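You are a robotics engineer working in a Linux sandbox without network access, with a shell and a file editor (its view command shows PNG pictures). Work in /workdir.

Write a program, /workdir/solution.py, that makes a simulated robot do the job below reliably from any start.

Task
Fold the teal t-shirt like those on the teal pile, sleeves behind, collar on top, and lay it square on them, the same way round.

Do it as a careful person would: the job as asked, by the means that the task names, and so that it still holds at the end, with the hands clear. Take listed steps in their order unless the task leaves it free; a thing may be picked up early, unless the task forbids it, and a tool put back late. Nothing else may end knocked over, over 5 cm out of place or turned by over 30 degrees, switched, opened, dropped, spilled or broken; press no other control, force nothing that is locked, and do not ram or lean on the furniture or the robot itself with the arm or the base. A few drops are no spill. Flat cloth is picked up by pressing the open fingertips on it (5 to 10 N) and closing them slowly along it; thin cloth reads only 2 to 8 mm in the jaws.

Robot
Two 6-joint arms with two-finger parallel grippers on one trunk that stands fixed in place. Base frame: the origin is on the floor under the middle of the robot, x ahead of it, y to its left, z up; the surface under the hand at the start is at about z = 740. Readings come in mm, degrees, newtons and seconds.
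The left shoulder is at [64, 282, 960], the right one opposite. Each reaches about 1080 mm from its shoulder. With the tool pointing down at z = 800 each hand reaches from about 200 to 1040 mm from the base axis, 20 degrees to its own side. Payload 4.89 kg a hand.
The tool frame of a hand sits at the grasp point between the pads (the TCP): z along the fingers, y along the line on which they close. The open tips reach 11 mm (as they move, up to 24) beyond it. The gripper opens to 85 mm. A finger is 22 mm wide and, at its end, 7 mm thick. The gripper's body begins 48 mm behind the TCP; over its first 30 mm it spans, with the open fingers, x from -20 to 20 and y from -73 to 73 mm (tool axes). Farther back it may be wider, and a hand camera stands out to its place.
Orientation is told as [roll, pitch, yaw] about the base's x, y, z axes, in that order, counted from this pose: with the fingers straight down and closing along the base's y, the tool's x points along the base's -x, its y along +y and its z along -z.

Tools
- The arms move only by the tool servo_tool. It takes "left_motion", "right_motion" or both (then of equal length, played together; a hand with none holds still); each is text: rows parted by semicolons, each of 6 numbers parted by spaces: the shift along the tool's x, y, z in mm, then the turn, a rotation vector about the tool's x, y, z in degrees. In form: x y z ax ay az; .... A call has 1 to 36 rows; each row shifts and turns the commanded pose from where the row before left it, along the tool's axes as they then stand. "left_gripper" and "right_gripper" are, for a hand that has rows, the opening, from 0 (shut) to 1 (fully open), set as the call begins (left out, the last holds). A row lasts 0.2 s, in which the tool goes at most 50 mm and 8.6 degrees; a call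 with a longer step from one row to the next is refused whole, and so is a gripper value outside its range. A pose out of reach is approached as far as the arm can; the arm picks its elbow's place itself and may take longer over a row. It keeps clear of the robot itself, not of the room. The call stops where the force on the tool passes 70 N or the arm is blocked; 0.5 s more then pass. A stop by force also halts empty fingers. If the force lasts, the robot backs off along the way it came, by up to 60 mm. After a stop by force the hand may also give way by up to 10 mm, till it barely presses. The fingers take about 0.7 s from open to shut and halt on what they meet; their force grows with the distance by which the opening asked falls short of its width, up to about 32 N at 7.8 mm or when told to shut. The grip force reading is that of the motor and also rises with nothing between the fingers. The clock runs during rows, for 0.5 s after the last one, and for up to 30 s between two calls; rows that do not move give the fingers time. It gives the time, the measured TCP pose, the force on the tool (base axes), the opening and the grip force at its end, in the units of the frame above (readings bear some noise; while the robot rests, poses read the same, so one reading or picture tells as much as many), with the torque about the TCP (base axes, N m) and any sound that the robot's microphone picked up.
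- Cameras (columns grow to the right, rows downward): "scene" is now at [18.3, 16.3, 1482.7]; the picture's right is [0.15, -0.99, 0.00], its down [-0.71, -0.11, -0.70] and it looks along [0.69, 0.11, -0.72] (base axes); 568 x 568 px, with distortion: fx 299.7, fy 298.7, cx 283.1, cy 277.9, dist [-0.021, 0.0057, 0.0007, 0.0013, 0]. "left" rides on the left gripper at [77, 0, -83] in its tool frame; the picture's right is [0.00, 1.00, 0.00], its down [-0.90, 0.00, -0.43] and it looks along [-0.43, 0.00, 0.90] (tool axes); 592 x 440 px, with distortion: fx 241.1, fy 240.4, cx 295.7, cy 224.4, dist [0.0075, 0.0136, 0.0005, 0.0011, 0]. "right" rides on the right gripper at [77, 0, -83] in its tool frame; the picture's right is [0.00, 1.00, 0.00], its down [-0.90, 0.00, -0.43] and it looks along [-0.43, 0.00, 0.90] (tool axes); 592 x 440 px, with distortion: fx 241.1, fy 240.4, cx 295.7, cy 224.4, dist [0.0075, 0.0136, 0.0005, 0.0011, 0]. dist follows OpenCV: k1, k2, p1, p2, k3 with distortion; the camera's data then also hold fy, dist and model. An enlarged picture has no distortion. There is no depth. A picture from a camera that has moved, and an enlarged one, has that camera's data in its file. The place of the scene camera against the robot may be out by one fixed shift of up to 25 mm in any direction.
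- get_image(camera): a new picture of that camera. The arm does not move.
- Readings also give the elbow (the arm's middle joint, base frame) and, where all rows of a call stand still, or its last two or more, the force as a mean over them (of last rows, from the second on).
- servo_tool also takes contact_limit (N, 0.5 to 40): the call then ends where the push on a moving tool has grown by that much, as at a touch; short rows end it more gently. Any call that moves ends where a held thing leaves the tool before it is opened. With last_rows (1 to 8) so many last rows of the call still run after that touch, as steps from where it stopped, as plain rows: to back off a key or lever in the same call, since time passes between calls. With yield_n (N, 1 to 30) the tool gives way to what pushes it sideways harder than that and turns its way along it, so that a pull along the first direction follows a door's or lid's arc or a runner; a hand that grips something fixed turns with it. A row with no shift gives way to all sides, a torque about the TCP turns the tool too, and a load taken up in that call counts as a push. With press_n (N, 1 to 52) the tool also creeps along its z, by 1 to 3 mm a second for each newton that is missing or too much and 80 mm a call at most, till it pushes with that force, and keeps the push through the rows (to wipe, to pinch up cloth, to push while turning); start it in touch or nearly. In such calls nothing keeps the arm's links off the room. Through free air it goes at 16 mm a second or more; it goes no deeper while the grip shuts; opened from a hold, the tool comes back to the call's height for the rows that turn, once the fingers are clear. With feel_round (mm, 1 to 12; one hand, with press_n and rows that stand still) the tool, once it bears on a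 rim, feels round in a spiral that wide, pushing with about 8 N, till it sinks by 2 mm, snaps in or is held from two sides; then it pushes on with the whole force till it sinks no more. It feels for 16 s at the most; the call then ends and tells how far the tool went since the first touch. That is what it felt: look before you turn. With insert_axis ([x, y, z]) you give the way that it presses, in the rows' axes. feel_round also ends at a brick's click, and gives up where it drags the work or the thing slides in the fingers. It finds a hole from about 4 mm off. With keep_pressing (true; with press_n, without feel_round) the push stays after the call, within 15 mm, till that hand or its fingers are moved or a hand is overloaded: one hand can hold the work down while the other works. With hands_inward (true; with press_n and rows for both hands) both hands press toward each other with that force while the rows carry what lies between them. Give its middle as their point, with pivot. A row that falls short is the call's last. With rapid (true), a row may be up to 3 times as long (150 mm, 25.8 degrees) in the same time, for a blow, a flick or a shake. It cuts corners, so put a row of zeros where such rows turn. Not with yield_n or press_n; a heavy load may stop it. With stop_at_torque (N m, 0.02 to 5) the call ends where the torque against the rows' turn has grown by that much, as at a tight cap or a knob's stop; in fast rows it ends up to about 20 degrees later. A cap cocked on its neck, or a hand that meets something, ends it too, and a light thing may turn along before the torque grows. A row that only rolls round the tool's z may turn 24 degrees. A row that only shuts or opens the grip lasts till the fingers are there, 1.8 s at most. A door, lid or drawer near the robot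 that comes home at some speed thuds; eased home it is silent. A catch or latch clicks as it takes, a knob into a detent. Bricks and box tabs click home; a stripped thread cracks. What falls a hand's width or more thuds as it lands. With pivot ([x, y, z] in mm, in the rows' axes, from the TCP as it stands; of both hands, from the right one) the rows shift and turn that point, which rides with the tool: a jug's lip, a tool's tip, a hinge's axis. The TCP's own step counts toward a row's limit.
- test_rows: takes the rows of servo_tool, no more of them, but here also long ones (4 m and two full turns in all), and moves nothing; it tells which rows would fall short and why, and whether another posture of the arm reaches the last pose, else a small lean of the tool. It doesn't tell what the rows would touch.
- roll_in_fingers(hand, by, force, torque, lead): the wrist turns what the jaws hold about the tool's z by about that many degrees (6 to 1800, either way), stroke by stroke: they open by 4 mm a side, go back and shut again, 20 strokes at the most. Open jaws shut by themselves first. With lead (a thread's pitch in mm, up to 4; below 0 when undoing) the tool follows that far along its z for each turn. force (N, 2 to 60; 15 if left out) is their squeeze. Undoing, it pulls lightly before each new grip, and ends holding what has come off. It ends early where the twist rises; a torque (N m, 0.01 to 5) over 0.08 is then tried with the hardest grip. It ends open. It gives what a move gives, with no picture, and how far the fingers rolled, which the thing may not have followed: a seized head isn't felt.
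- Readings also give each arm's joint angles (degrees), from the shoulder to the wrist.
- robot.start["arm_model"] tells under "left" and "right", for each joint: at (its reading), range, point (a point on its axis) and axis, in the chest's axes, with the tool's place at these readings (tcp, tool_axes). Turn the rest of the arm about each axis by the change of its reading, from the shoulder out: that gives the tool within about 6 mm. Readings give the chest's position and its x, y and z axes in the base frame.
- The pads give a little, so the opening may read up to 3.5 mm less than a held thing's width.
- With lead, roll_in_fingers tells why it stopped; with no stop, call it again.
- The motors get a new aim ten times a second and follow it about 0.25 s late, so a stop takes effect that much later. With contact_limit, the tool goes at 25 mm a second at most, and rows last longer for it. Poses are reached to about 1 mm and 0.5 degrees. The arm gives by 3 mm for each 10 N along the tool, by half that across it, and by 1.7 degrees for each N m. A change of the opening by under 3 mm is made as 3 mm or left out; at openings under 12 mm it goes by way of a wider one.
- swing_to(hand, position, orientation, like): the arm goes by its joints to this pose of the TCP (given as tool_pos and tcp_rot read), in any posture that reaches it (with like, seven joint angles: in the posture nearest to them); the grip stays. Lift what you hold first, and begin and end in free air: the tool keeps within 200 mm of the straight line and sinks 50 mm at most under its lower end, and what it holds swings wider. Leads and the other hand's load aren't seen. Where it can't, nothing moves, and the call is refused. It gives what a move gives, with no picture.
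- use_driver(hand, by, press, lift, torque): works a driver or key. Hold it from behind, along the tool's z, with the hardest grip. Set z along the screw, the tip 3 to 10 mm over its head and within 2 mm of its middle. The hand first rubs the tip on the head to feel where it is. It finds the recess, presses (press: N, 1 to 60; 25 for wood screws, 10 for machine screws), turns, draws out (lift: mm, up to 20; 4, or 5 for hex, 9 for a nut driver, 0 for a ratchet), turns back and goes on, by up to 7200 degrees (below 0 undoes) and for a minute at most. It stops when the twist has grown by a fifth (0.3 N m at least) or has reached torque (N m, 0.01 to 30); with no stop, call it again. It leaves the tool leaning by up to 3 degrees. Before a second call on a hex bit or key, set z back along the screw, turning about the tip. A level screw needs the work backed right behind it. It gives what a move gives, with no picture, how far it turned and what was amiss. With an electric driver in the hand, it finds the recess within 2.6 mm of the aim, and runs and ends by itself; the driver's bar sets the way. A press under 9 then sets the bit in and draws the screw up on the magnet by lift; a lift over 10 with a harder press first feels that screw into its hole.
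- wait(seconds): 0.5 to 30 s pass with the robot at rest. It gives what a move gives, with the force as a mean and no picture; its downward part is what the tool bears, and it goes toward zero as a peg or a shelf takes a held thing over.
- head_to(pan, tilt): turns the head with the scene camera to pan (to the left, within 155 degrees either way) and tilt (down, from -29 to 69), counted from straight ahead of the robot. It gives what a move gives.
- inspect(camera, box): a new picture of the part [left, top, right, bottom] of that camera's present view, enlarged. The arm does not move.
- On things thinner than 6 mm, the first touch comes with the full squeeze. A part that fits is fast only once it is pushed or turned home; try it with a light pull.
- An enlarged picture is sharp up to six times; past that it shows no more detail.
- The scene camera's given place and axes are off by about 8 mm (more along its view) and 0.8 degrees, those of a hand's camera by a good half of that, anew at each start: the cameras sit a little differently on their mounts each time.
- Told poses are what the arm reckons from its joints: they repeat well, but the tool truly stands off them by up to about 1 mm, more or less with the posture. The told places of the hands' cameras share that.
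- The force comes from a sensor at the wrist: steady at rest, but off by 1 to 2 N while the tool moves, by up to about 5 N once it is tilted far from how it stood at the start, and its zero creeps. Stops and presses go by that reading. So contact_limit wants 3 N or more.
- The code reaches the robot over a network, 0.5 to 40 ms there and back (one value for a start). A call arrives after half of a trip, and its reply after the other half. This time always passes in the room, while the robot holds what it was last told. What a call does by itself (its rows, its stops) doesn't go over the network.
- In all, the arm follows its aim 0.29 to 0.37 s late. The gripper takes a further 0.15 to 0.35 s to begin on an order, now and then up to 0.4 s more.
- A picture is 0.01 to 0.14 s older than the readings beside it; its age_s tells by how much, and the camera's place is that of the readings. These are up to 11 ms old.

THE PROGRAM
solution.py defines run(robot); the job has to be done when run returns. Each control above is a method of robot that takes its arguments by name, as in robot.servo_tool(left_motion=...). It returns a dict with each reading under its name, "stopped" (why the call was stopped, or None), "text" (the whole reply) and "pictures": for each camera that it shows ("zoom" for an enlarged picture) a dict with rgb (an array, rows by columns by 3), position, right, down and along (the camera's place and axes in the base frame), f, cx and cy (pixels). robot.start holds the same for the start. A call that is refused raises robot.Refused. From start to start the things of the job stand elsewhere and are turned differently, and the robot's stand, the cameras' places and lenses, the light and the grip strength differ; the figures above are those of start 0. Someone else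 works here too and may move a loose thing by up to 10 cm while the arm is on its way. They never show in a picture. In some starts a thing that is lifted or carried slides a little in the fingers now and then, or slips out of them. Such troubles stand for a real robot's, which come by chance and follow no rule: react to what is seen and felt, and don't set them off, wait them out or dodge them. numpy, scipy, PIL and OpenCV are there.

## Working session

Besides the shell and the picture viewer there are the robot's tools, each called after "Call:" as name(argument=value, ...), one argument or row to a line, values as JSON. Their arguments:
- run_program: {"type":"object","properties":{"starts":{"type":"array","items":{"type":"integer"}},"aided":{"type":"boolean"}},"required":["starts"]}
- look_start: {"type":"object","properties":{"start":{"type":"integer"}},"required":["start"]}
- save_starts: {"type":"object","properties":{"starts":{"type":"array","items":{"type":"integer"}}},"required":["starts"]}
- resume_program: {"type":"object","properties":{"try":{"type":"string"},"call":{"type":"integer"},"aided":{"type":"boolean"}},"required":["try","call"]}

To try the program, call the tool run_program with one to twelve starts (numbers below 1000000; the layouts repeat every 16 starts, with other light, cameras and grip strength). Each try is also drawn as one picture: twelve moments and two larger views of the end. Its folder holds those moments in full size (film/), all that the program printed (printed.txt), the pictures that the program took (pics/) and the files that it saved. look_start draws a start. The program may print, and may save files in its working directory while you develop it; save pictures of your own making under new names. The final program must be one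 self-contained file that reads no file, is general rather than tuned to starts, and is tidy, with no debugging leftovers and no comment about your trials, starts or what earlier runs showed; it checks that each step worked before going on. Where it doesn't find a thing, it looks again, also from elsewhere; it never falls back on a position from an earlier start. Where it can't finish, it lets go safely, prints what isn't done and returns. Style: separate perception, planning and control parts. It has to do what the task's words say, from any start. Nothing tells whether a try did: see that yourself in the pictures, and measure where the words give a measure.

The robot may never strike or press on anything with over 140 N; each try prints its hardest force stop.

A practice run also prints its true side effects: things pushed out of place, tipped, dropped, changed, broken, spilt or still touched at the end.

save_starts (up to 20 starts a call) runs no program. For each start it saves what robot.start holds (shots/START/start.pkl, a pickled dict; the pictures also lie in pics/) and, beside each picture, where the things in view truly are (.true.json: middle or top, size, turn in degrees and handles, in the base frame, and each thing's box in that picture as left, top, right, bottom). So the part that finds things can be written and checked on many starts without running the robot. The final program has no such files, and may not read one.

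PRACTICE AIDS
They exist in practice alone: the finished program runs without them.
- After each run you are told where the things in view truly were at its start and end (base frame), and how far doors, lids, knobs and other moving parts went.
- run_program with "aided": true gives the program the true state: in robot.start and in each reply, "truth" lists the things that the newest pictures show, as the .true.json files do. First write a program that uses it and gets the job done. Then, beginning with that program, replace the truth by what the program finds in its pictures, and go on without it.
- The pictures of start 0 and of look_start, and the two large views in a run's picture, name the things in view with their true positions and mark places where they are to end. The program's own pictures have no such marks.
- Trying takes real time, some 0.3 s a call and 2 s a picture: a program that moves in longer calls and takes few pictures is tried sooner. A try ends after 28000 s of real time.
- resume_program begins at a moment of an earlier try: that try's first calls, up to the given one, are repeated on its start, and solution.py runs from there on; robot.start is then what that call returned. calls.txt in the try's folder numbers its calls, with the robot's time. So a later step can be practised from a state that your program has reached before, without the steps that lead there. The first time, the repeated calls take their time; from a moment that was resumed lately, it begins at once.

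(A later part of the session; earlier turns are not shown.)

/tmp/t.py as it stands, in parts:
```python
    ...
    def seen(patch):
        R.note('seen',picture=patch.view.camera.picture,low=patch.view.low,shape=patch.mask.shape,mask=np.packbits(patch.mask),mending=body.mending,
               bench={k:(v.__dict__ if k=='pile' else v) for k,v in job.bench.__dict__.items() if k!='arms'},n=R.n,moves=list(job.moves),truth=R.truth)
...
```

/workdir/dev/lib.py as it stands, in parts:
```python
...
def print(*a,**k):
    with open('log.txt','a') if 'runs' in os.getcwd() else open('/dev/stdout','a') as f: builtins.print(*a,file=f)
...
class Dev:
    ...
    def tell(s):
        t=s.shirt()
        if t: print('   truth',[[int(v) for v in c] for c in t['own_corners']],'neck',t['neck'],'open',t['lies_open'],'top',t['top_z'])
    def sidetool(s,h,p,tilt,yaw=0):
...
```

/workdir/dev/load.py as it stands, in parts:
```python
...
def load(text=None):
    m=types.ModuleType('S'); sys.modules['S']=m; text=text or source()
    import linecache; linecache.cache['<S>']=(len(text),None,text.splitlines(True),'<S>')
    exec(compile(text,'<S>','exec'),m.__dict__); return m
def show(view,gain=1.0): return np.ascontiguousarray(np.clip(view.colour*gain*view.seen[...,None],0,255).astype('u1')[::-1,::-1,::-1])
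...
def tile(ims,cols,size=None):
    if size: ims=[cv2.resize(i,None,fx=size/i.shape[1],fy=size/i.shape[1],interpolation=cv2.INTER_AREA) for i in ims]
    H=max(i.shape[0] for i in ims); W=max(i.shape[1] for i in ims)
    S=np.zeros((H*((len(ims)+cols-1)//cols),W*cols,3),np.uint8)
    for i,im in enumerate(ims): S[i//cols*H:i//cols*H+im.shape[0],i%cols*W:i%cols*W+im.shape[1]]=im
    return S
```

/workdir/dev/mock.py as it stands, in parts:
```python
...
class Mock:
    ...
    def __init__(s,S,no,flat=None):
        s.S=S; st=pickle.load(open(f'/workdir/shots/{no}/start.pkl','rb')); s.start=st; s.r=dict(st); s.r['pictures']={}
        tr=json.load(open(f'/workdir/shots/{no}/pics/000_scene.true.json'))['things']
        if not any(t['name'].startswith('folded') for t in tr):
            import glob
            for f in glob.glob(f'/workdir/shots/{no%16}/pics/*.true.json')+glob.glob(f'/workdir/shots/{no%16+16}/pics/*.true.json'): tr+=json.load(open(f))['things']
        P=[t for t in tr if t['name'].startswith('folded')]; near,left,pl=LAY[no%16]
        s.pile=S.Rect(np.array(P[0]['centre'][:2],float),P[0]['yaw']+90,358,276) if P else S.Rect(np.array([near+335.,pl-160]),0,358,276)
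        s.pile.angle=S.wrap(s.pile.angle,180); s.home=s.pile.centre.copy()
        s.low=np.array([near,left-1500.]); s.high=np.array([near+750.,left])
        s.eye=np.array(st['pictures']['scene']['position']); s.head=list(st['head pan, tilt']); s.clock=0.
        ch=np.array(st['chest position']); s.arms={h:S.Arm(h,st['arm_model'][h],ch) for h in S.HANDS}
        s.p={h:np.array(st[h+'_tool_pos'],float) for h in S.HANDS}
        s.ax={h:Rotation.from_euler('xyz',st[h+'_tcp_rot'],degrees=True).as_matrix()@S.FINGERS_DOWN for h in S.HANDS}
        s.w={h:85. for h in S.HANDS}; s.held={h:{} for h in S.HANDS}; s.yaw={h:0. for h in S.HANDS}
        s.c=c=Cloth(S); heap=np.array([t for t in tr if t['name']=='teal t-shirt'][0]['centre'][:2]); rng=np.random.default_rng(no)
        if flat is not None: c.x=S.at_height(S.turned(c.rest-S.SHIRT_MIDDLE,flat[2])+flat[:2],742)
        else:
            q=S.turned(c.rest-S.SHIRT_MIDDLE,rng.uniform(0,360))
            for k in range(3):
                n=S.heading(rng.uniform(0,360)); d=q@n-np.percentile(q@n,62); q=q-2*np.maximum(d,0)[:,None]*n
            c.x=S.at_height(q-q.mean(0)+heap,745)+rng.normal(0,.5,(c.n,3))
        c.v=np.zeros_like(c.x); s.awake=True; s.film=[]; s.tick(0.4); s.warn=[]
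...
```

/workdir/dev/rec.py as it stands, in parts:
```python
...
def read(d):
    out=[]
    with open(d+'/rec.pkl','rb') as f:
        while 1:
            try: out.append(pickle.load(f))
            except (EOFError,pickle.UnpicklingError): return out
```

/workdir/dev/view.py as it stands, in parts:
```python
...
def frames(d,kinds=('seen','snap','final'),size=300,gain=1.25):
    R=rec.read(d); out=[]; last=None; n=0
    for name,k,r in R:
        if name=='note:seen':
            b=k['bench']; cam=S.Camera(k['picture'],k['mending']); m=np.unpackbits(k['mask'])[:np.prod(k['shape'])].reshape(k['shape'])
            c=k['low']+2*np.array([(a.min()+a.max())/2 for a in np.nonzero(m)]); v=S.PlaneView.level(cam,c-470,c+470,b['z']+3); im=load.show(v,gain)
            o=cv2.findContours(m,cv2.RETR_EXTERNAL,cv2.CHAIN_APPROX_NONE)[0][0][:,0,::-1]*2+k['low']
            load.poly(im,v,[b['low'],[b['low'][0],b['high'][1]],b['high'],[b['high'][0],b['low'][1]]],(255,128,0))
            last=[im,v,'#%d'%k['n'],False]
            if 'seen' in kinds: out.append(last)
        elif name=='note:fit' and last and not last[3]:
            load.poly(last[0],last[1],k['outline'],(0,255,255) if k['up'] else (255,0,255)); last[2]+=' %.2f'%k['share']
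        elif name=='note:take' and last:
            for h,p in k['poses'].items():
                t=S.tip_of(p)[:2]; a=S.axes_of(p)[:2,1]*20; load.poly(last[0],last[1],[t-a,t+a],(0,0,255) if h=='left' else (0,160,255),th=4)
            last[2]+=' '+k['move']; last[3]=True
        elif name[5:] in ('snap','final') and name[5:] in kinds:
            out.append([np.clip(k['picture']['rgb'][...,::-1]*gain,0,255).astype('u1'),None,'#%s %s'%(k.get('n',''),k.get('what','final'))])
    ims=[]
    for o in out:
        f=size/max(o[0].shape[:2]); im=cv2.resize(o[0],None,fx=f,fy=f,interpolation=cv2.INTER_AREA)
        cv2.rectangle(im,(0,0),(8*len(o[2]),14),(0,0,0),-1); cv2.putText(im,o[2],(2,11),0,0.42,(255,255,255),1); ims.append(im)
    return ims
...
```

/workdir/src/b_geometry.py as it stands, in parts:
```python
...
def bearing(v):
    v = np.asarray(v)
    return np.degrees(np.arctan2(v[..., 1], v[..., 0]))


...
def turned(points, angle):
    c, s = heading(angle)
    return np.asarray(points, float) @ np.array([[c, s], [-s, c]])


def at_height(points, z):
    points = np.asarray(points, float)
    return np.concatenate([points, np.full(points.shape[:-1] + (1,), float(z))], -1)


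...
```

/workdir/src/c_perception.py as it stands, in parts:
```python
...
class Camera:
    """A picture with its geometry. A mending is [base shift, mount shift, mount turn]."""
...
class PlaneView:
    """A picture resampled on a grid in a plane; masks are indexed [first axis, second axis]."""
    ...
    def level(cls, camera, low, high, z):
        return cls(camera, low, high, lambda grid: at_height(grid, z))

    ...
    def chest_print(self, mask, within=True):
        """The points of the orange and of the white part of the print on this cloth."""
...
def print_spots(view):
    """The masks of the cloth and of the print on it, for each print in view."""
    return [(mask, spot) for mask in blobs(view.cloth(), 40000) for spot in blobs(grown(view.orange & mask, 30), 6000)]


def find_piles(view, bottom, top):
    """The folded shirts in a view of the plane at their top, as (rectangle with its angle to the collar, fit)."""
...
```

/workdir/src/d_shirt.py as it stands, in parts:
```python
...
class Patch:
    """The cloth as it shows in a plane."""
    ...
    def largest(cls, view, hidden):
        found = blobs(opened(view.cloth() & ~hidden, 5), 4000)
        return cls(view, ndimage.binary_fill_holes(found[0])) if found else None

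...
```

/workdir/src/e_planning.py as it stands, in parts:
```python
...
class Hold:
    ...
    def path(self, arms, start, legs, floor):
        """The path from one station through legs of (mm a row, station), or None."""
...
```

View /tmp/o.png

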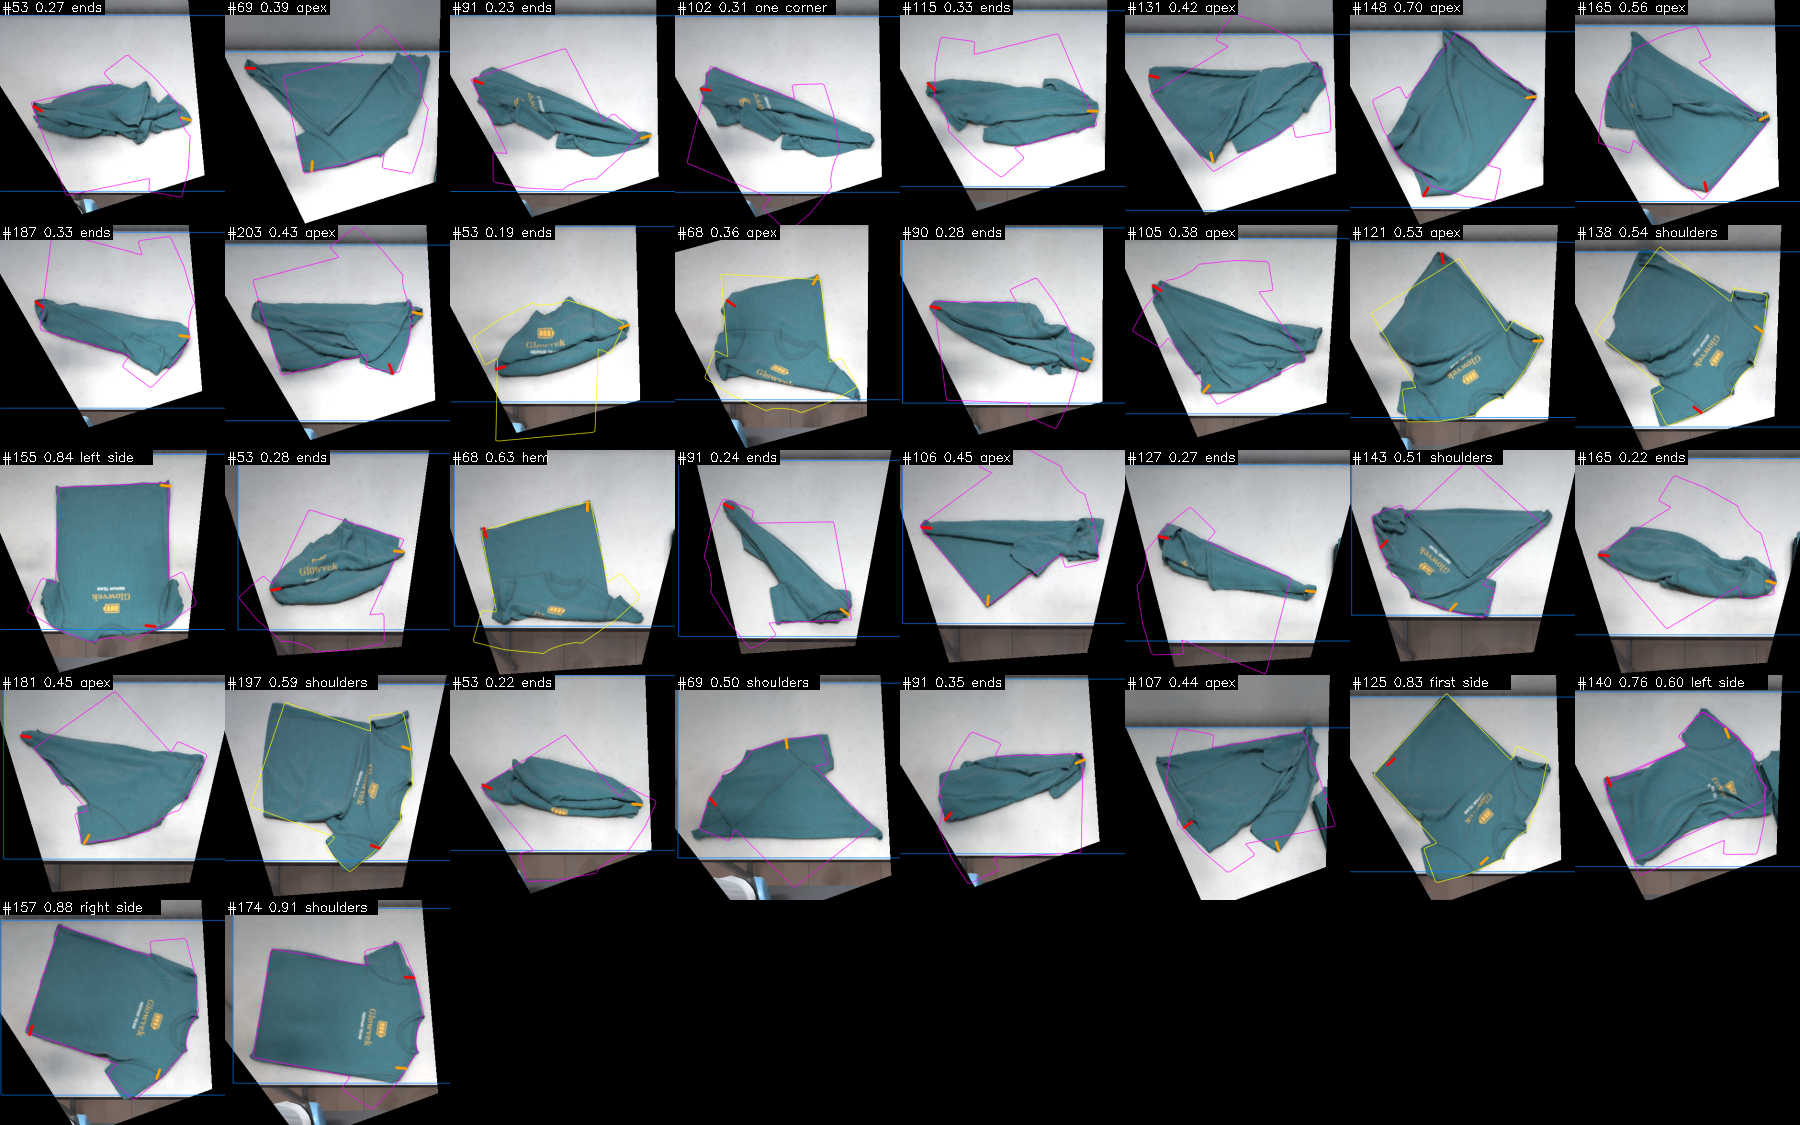

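```bash
cd /workdir; cat > /tmp/t1.py <<'E'
import sys; sys.path.insert(0,'dev')
import rec,load,numpy as np,cv2
S=load.load()
def get(d,n):
    for name,k,r in rec.read('runs/'+d):
        if name=='note:seen' and k['n']==n: return k
ims=[]
for d,n in (('008_start28',155),('008_start31',157),('008_start31',174),('008_start16',157)):
    k=get(d,n); cam=S.Camera(k['picture'],k['mending']); t=[t for t in k['truth'] if t['name']=='teal t-shirt'][0]
    oc=np.array(t['own_corners']); neck=np.array(t['neck']); hem=oc[:2,:2].mean(0); ang=S.bearing(neck[:2]-hem)
    loc=lambda p:S.turned(np.asarray(p)[...,:2]-hem,-ang)
    print(d,n,t['lies_open'],'neck',loc(neck).round(),neck[2],'corners',loc(oc).round().tolist())
    v=S.PlaneView(cam,(-50,-420),(750,420),lambda g:S.at_height(hem+S.turned(g,ang),743))
    P=S.Patch.largest(v,np.zeros(v.seen.shape,bool)); print('  orange',P.orange.mean(0).round(),len(P.orange),'white',P.white.mean(0).round())
    im=cv2.resize(load.show(v,1.4),None,fx=2,fy=2,interpolation=cv2.INTER_CUBIC)
    for x in range(0,750,50): y=int(2*load.pix(v,[x,0])[1]); cv2.line(im,(0,y),(840,y),(0,0,255) if x%100==0 else (200,200,200),1); cv2.putText(im,str(x),(0,y),0,.4,(255,0,255))
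    for y in range(-400,401,50): x=int(2*load.pix(v,[0,y])[0]); cv2.line(im,(x,0),(x,800),(0,0,255) if y%100==0 else (200,200,200),1); cv2.putText(im,str(y),(x,12),0,.4,(255,0,255))
    ims.append(im)
cv2.imwrite('/tmp/o.png',load.tile(ims,2))
E
python3 /tmp/t1.py
```

```text
008_start28 155 0.89 neck [618.   0.] 723.0 corners [[-12.0, 222.0], [12.0, -222.0], [485.0, -283.0], [481.0, 289.0]]
  orange [502.  -4.] 450 white [427.  -5.]
008_start31 157 0.91 neck [645.   0.] 742.0 corners [[-10.0, 214.0], [10.0, -214.0], [515.0, -345.0], [528.0, 170.0]]
  orange [505.  -9.] 333 white [425. -26.]
008_start31 174 0.91 neck [651.   0.] 742.0 corners [[3.0, 216.0], [-3.0, -216.0], [534.0, -113.0], [508.0, 339.0]]
  orange [500. -14.] 378 white [418. -15.]
008_start16 157 0.87 neck [656.  -0.] 746.0 corners [[-11.0, 202.0], [11.0, -202.0], [509.0, -306.0], [521.0, 85.0]]
  orange [484. -30.] 315 white [401. -47.]
```

View /tmp/o.png

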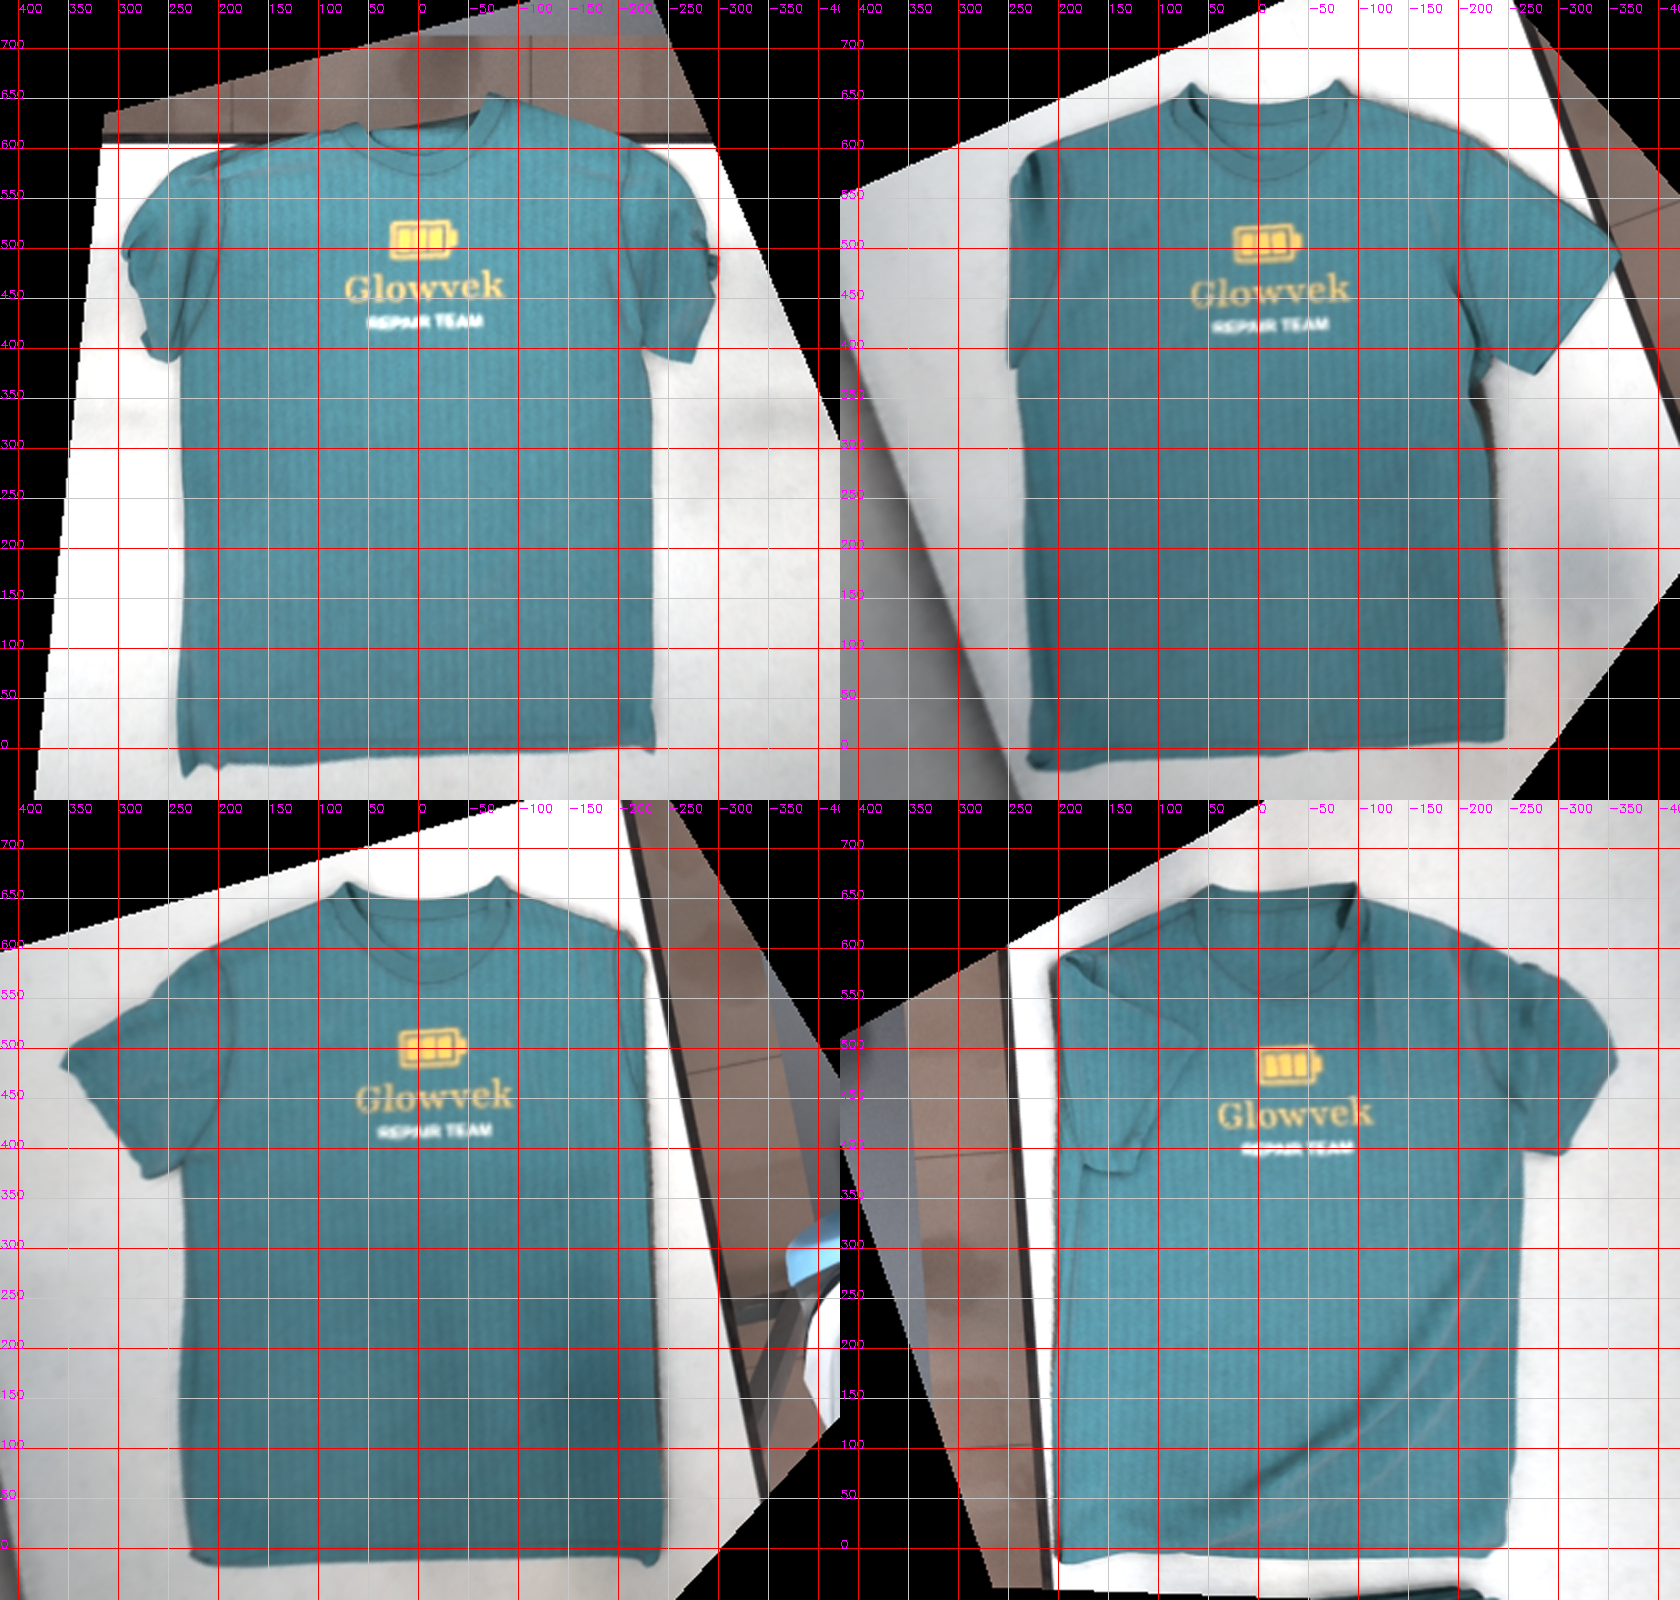

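```bash
cd /workdir; cat > /tmp/c.py <<'E'
import sys; sys.path.insert(0,'dev')
import rec,load,numpy as np,glob,re,pickle
from scipy.spatial.transform import Rotation as Ro
np.set_printoptions(precision=0,suppress=True,linewidth=200)
S=load.load()
def fk(model,q,chest):
    P=np.array(model['point'],float); A=np.array(model['axis'],float); at=np.array(model['at']); tcp=np.array(model['tcp'],float)
    out=A[1]*np.sign(A[1]@(P[0]-P[1])); fe=P[5]+A[5]*((P[6]-P[5])@A[5])
    root=np.array([*P[0,:2],P[1,2]])
    lat=lambda p,l: p+out*((root-p)@out-l)
    pts=[(root,1),(lat(P[1],138),1),(lat(P[3],138),2),(lat(P[3],7),2),(lat(P[4],7),4),(lat(P[4],134),4),(fe,5),(tcp,7)]
    R=np.eye(3); t=np.zeros(3); T=[(R,t)]
    for i in range(7):
        r=Ro.from_rotvec(A[i]*(q[i]-at[i]),degrees=True).as_matrix(); t=t+R@(P[i]-r@P[i]); R=R@r; T.append((R,t))
    return np.array([T[k][0]@p+T[k][1] for p,k in pts])+chest
names=['sh','upper','elbow','fore','w1','w2','tool']
def dist(a,b):
    f=np.linspace(0,1,25)[:,None,None]; A=a[:-1]+(a[1:]-a[:-1])*f; B=b[:-1]+(b[1:]-b[:-1])*f
    return np.linalg.norm(A[:,None,:,None]-B[None,:,None],axis=-1).min((0,1))
ok=[]; seen=set()
for d in sorted(glob.glob('runs/008_start*')):
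    R=rec.read(d); st=R[0][2]; ch=np.array(st['chest position']); n=0; prev=None
    for name,k,r in R[1:]:
        if name.startswith('note') or 'refused' in r: continue
        n+=1
        if name!='servo_tool': continue
        sk=[fk(st['arm_model'][h],r[h+'_joint angles'],ch) for h in S.HANDS]; D=dist(*sk)
        ev='meet' if 'meet the other' in r['text'] else 'body' if "robot's body" in r['text'] else 'blocked' if 'near the other' in r['text'] else 'leant' if 'leant' in r['text'] else ''
        i=np.argsort(D.ravel())[:3]; s=' '.join('%s-%s %.0f'%(names[j//7],names[j%7],D.ravel()[j]) for j in i)
        if ev:
            key=(d,ev,i[0],int(D.min()/10))
            if key not in seen: seen.add(key); print(d[-2:],n,ev,s, sk[0][4:] .round().tolist() if ev=='body' and 'left hand out' in r['text'] else sk[1][4:].round().tolist() if ev=='body' else '')
        else: ok.append((D.min(),d[-2:],n,s))
        if 'contact_limit' in k and 'left_motion' in k and 'right_motion' in k and d[-2:] in('16','28','31'):
            sp=lambda r:np.linalg.norm(np.subtract(r['left_tool_pos'],r['right_tool_pos']))
            print('      stretch',d[-2:],n,'%.0f -> %.0f'%(sp(prev),sp(r)),prev['left_contact_force'],r['left_contact_force'],r['right_contact_force'],bool(r['stopped']))
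        prev=r
for o in sorted(ok)[:12]: print('ok',o[1:])
E
python3 /tmp/c.py | cut -c1-200; grep -n -B4 -A1 "STOP stopped in row 8" runs/008_start30/log.txt | cut -c1-200
```

```text
      stretch 16 60 657 -> 769 [-0.3, 0.7, -0.8] [-0.7, -1.5, -0.5] [-0.1, 3.1, 0.2] True
      stretch 16 76 402 -> 443 [-1.3, 0.1, -1.0] [0.0, -2.1, -0.7] [0.2, 4.0, 0.8] True
16 80 meet upper-tool 130 elbow-tool 130 fore-tool 260 
16 81 leant upper-tool 130 elbow-tool 130 fore-tool 261 
      stretch 16 96 576 -> 634 [-0.7, -0.6, -1.0] [-0.6, -2.4, 0.0] [-0.5, 4.3, -0.4] True
      stretch 16 113 384 -> 426 [-1.2, 0.2, -0.6] [-0.5, -1.7, 0.2] [0.3, 3.7, 1.1] True
      stretch 16 130 412 -> 449 [0.1, -0.2, -0.7] [-0.2, -3.0, -1.1] [-0.5, 4.2, 0.7] True
      stretch 16 147 558 -> 608 [-1.4, 0.1, -0.3] [-0.3, -1.6, -0.3] [-0.2, 3.6, 0.2] True
17 80 body elbow-tool 206 upper-tool 206 fore-tool 238 [[163.0, -85.0, 1605.0], [42.0, -46.0, 1605.0], [69.0, 37.0, 1654.0], [108.0, 149.0, 1443.0]]
17 176 meet upper-tool 128 elbow-tool 128 fore-tool 257 
19 89 meet upper-tool 119 elbow-tool 119 fore-tool 242 
19 118 meet upper-w2 132 upper-tool 132 elbow-tool 132 
19 133 meet elbow-tool 131 elbow-w2 131 upper-w2 131 
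19 143 meet upper-w2 265 upper-tool 265 elbow-tool 265 
19 148 meet upper-w2 130 upper-tool 130 elbow-tool 130 
19 154 meet upper-w2 237 upper-tool 237 elbow-tool 237 
19 169 meet upper-w2 284 upper-tool 284 elbow-tool 284 
19 184 meet upper-w2 250 upper-tool 250 elbow-tool 250 
19 209 meet upper-w2 276 upper-tool 276 elbow-tool 276 
19 229 meet upper-w2 257 upper-tool 257 elbow-tool 257 
19 239 meet upper-w2 225 upper-tool 225 elbow-tool 225 
23 77 meet upper-w2 134 elbow-w2 134 elbow-tool 136 
23 106 blocked upper-w2 257 upper-tool 257 elbow-tool 262 
23 121 blocked upper-w2 224 upper-tool 224 elbow-tool 230 
23 126 meet upper-w2 159 upper-tool 159 elbow-tool 168 
23 131 meet upper-w2 166 upper-tool 166 elbow-tool 178 
25 81 meet upper-tool 124 elbow-tool 124 fore-tool 250 
25 82 leant upper-tool 124 elbow-tool 124 fore-tool 250 
25 102 meet upper-w2 99 upper-tool 99 sh-tool 150 
25 106 meet upper-tool 94 upper-w2 95 sh-tool 150 
26 55 meet upper-tool 164 upper-w2 181 sh-tool 204 
26 95 meet upper-w2 157 upper-tool 160 upper-w1 164 
      stretch 28 58 539 -> 573 [0.2, -0.5, -0.8] [-0.1, -2.7, -0.8] [0.8, 4.0, -0.7] True
      stretch 28 75 374 -> 408 [0.7, -0.4, -0.4] [0.5, -2.9, -0.2] [0.5, 4.2, -1.3] True
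28 79 meet upper-tool 112 elbow-tool 112 fore-tool 223 
      stretch 28 95 659 -> 722 [0.3, -1.3, -0.3] [0.3, -3.4, -0.6] [-0.1, 5.3, -1.2] True
      stretch 28 111 474 -> 556 [-0.2, -0.8, -0.4] [-0.1, -1.6, 0.0] [-0.5, 4.1, -1.3] True
      stretch 28 128 523 -> 572 [0.1, -1.0, -0.1] [-0.1, -3.3, -0.5] [-0.3, 4.1, -2.1] True
      stretch 28 145 428 -> 461 [0.0, -1.1, -0.4] [0.3, -2.5, 0.2] [1.2, 3.6, -1.2] True
28 156 meet tool-upper 142 w2-upper 142 w2-elbow 169 
29 79 meet tool-upper 102 tool-elbow 102 tool-fore 207 
29 80 meet tool-upper 114 tool-elbow 114 tool-fore 203 
29 116 meet tool-upper 121 tool-elbow 121 tool-fore 218 
29 154 meet upper-tool 132 elbow-tool 132 fore-tool 262 
29 155 leant upper-tool 134 elbow-tool 134 fore-tool 264 
29 156 leant upper-elbow 558 upper-upper 558 elbow-upper 568 
30 75 meet upper-w2 136 upper-tool 140 upper-w1 150 
30 114 meet upper-tool 102 elbow-tool 102 fore-tool 191 
30 115 leant upper-tool 102 elbow-tool 102 fore-tool 191 
30 173 body upper-tool 182 elbow-tool 182 fore-tool 237 [[158.0, -58.0, 1625.0], [36.0, -22.0, 1625.0], [62.0, 68.0, 1659.0], [88.0, 146.0, 1432.0]]
30 210 body tool-upper 312 tool-elbow 312 tool-w1 369 [[151.0, 194.0, 1678.0], [35.0, 143.0, 1678.0], [74.0, 54.0, 1702.0], [93.0, 1.0, 1466.0]]
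30 211 body tool-upper 331 tool-elbow 331 tool-w1 356 [[152.0, 198.0, 1675.0], [36.0, 146.0, 1675.0], [75.0, 57.0, 1698.0], [95.0, 4.0, 1463.0]]
      stretch 31 59 625 -> 796 [-1.4, -0.4, -1.8] [-0.8, -3.2, -1.3] [-0.6, 4.5, -1.2] True
      stretch 31 76 394 -> 430 [-0.6, -0.4, -1.0] [-0.7, -2.1, -1.1] [-0.9, 3.2, -2.1] True
31 80 meet upper-tool 109 elbow-tool 109 fore-tool 223 
      stretch 31 97 595 -> 638 [-1.2, -0.1, -1.1] [-1.0, -3.4, -1.5] [0.1, 3.6, -1.4] True
      stretch 31 114 384 -> 583 [-1.2, -0.5, -1.2] [-0.5, -3.3, -1.6] [-0.7, 3.9, -2.6] True
      stretch 31 147 539 -> 610 [-0.6, -0.2, -1.5] [-0.7, -2.6, -1.6] [-0.2, 3.0, -1.6] True
      stretch 31 164 563 -> 622 [-0.9, -0.5, -1.3] [-0.9, -2.5, -1.6] [-0.1, 3.3, -2.1] True
      stretch 31 181 384 -> 417 [-0.3, -1.0, -1.5] [-0.8, -3.2, -1.2] [-0.8, 3.9, -2.0] True
ok ('25', 107, 'upper-tool 94 upper-w2 95 sh-tool 150')
ok ('25', 105, 'upper-w2 99 upper-tool 99 sh-tool 149')
ok ('31', 186, 'upper-tool 105 elbow-tool 105 fore-tool 213')
ok ('16', 211, 'w2-w2 108 tool-w2 108 tool-w1 108')
ok ('31', 81, 'upper-tool 108 elbow-tool 108 fore-tool 222')
ok ('16', 208, 'w2-w2 108 tool-w2 108 tool-w1 108')
ok ('28', 80, 'upper-tool 110 elbow-tool 110 fore-tool 221')
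ok ('29', 81, 'tool-upper 114 tool-elbow 114 tool-fore 204')
ok ('19', 90, 'upper-tool 118 elbow-tool 118 fore-tool 242')
ok ('29', 117, 'tool-upper 121 tool-elbow 121 tool-fore 218')
ok ('30', 70, 'upper-w2 124 upper-tool 131 upper-w1 133')
ok ('17', 177, 'upper-tool 128 elbow-tool 128 fore-tool 257')
151-#132 get_i 2/1814 t=
152-#133 inspe 2/1816 t=
153-#134 get_i 2/1819 t=
154-FIT share 0.50 up 0 area 197 [85.37, 49.51, 46.73, -0.03, -0.02, 0.06] cpu 0.2
155:#135 servo 29/1848 t=205.9  |L[972,486,1203][34,-35,-37] F[-4.3,-2.1,-2.3] w3.1 g21 |R[743,-224,1212][3,-9,-13] F[0.4,2.3,0.0] w4.3 g21 STOP stopped in row 8 (left hand): the force on the tool pas
156-TROUBLE stopped in row 8 (left hand): the force on the tool passed its limit at 70 N (the readings are from after the stop); the commanded pose is now the measured one
```

```bash
cd /workdir; cat > /tmp/p.py <<'E'
import sys,time; sys.path.insert(0,'dev')
import rec,load,pickle,numpy as np,cv2,json
S=load.load(); np.set_printoptions(precision=0,suppress=True); ims=[]
for no,c in ((18,(770,-600)),(21,(825,-525))):
    R=rec.read(f'runs/008_start{no}'); print([n[:3] for n,k,r in R][-22:])
    W=[r['pictures']['scene'] for n,k,r in R if n=='get_image'][-4]; Z=[r['pictures']['zoom'] for n,k,r in R if n=='inspect'][-2]
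    for pic in (W,Z):
        c=np.array(c); v=S.PlaneView.level(S.Camera(pic),c-300,c+300,780); im=load.show(v,1.3); ims.append(cv2.resize(im,None,fx=1.5,fy=1.5))
        sp=S.print_spots(v); print(no,len(sp),v.orange.sum(),[[len(a) for a in v.chest_print(m,s)] for m,s in sp],[(p,f) for p,f in S.find_piles(v,742,780)])
    ims.append(cv2.resize(W['rgb'][...,::-1],(450,450))); ims.append(cv2.resize(Z['rgb'][...,::-1],(450,450)))
cv2.imwrite('/tmp/o.png',load.tile(ims,4))
E
python3 /tmp/p.py
```

```text
['get', 'ins', 'ins', 'ser', 'ser', 'ser', 'hea', 'get', 'ins', 'ins', 'ser', 'ser', 'hea', 'get', 'hea', 'get', 'hea', 'get', 'hea', 'get', 'hea', 'get']
18 0 143 [] []
18 0 0 [] []
['get', 'ins', 'ins', 'ser', 'ser', 'ser', 'hea', 'get', 'ins', 'ins', 'ser', 'ser', 'hea', 'get', 'hea', 'get', 'hea', 'get', 'hea', 'get', 'hea', 'get']
21 0 73 [] []
21 0 0 [] []
```

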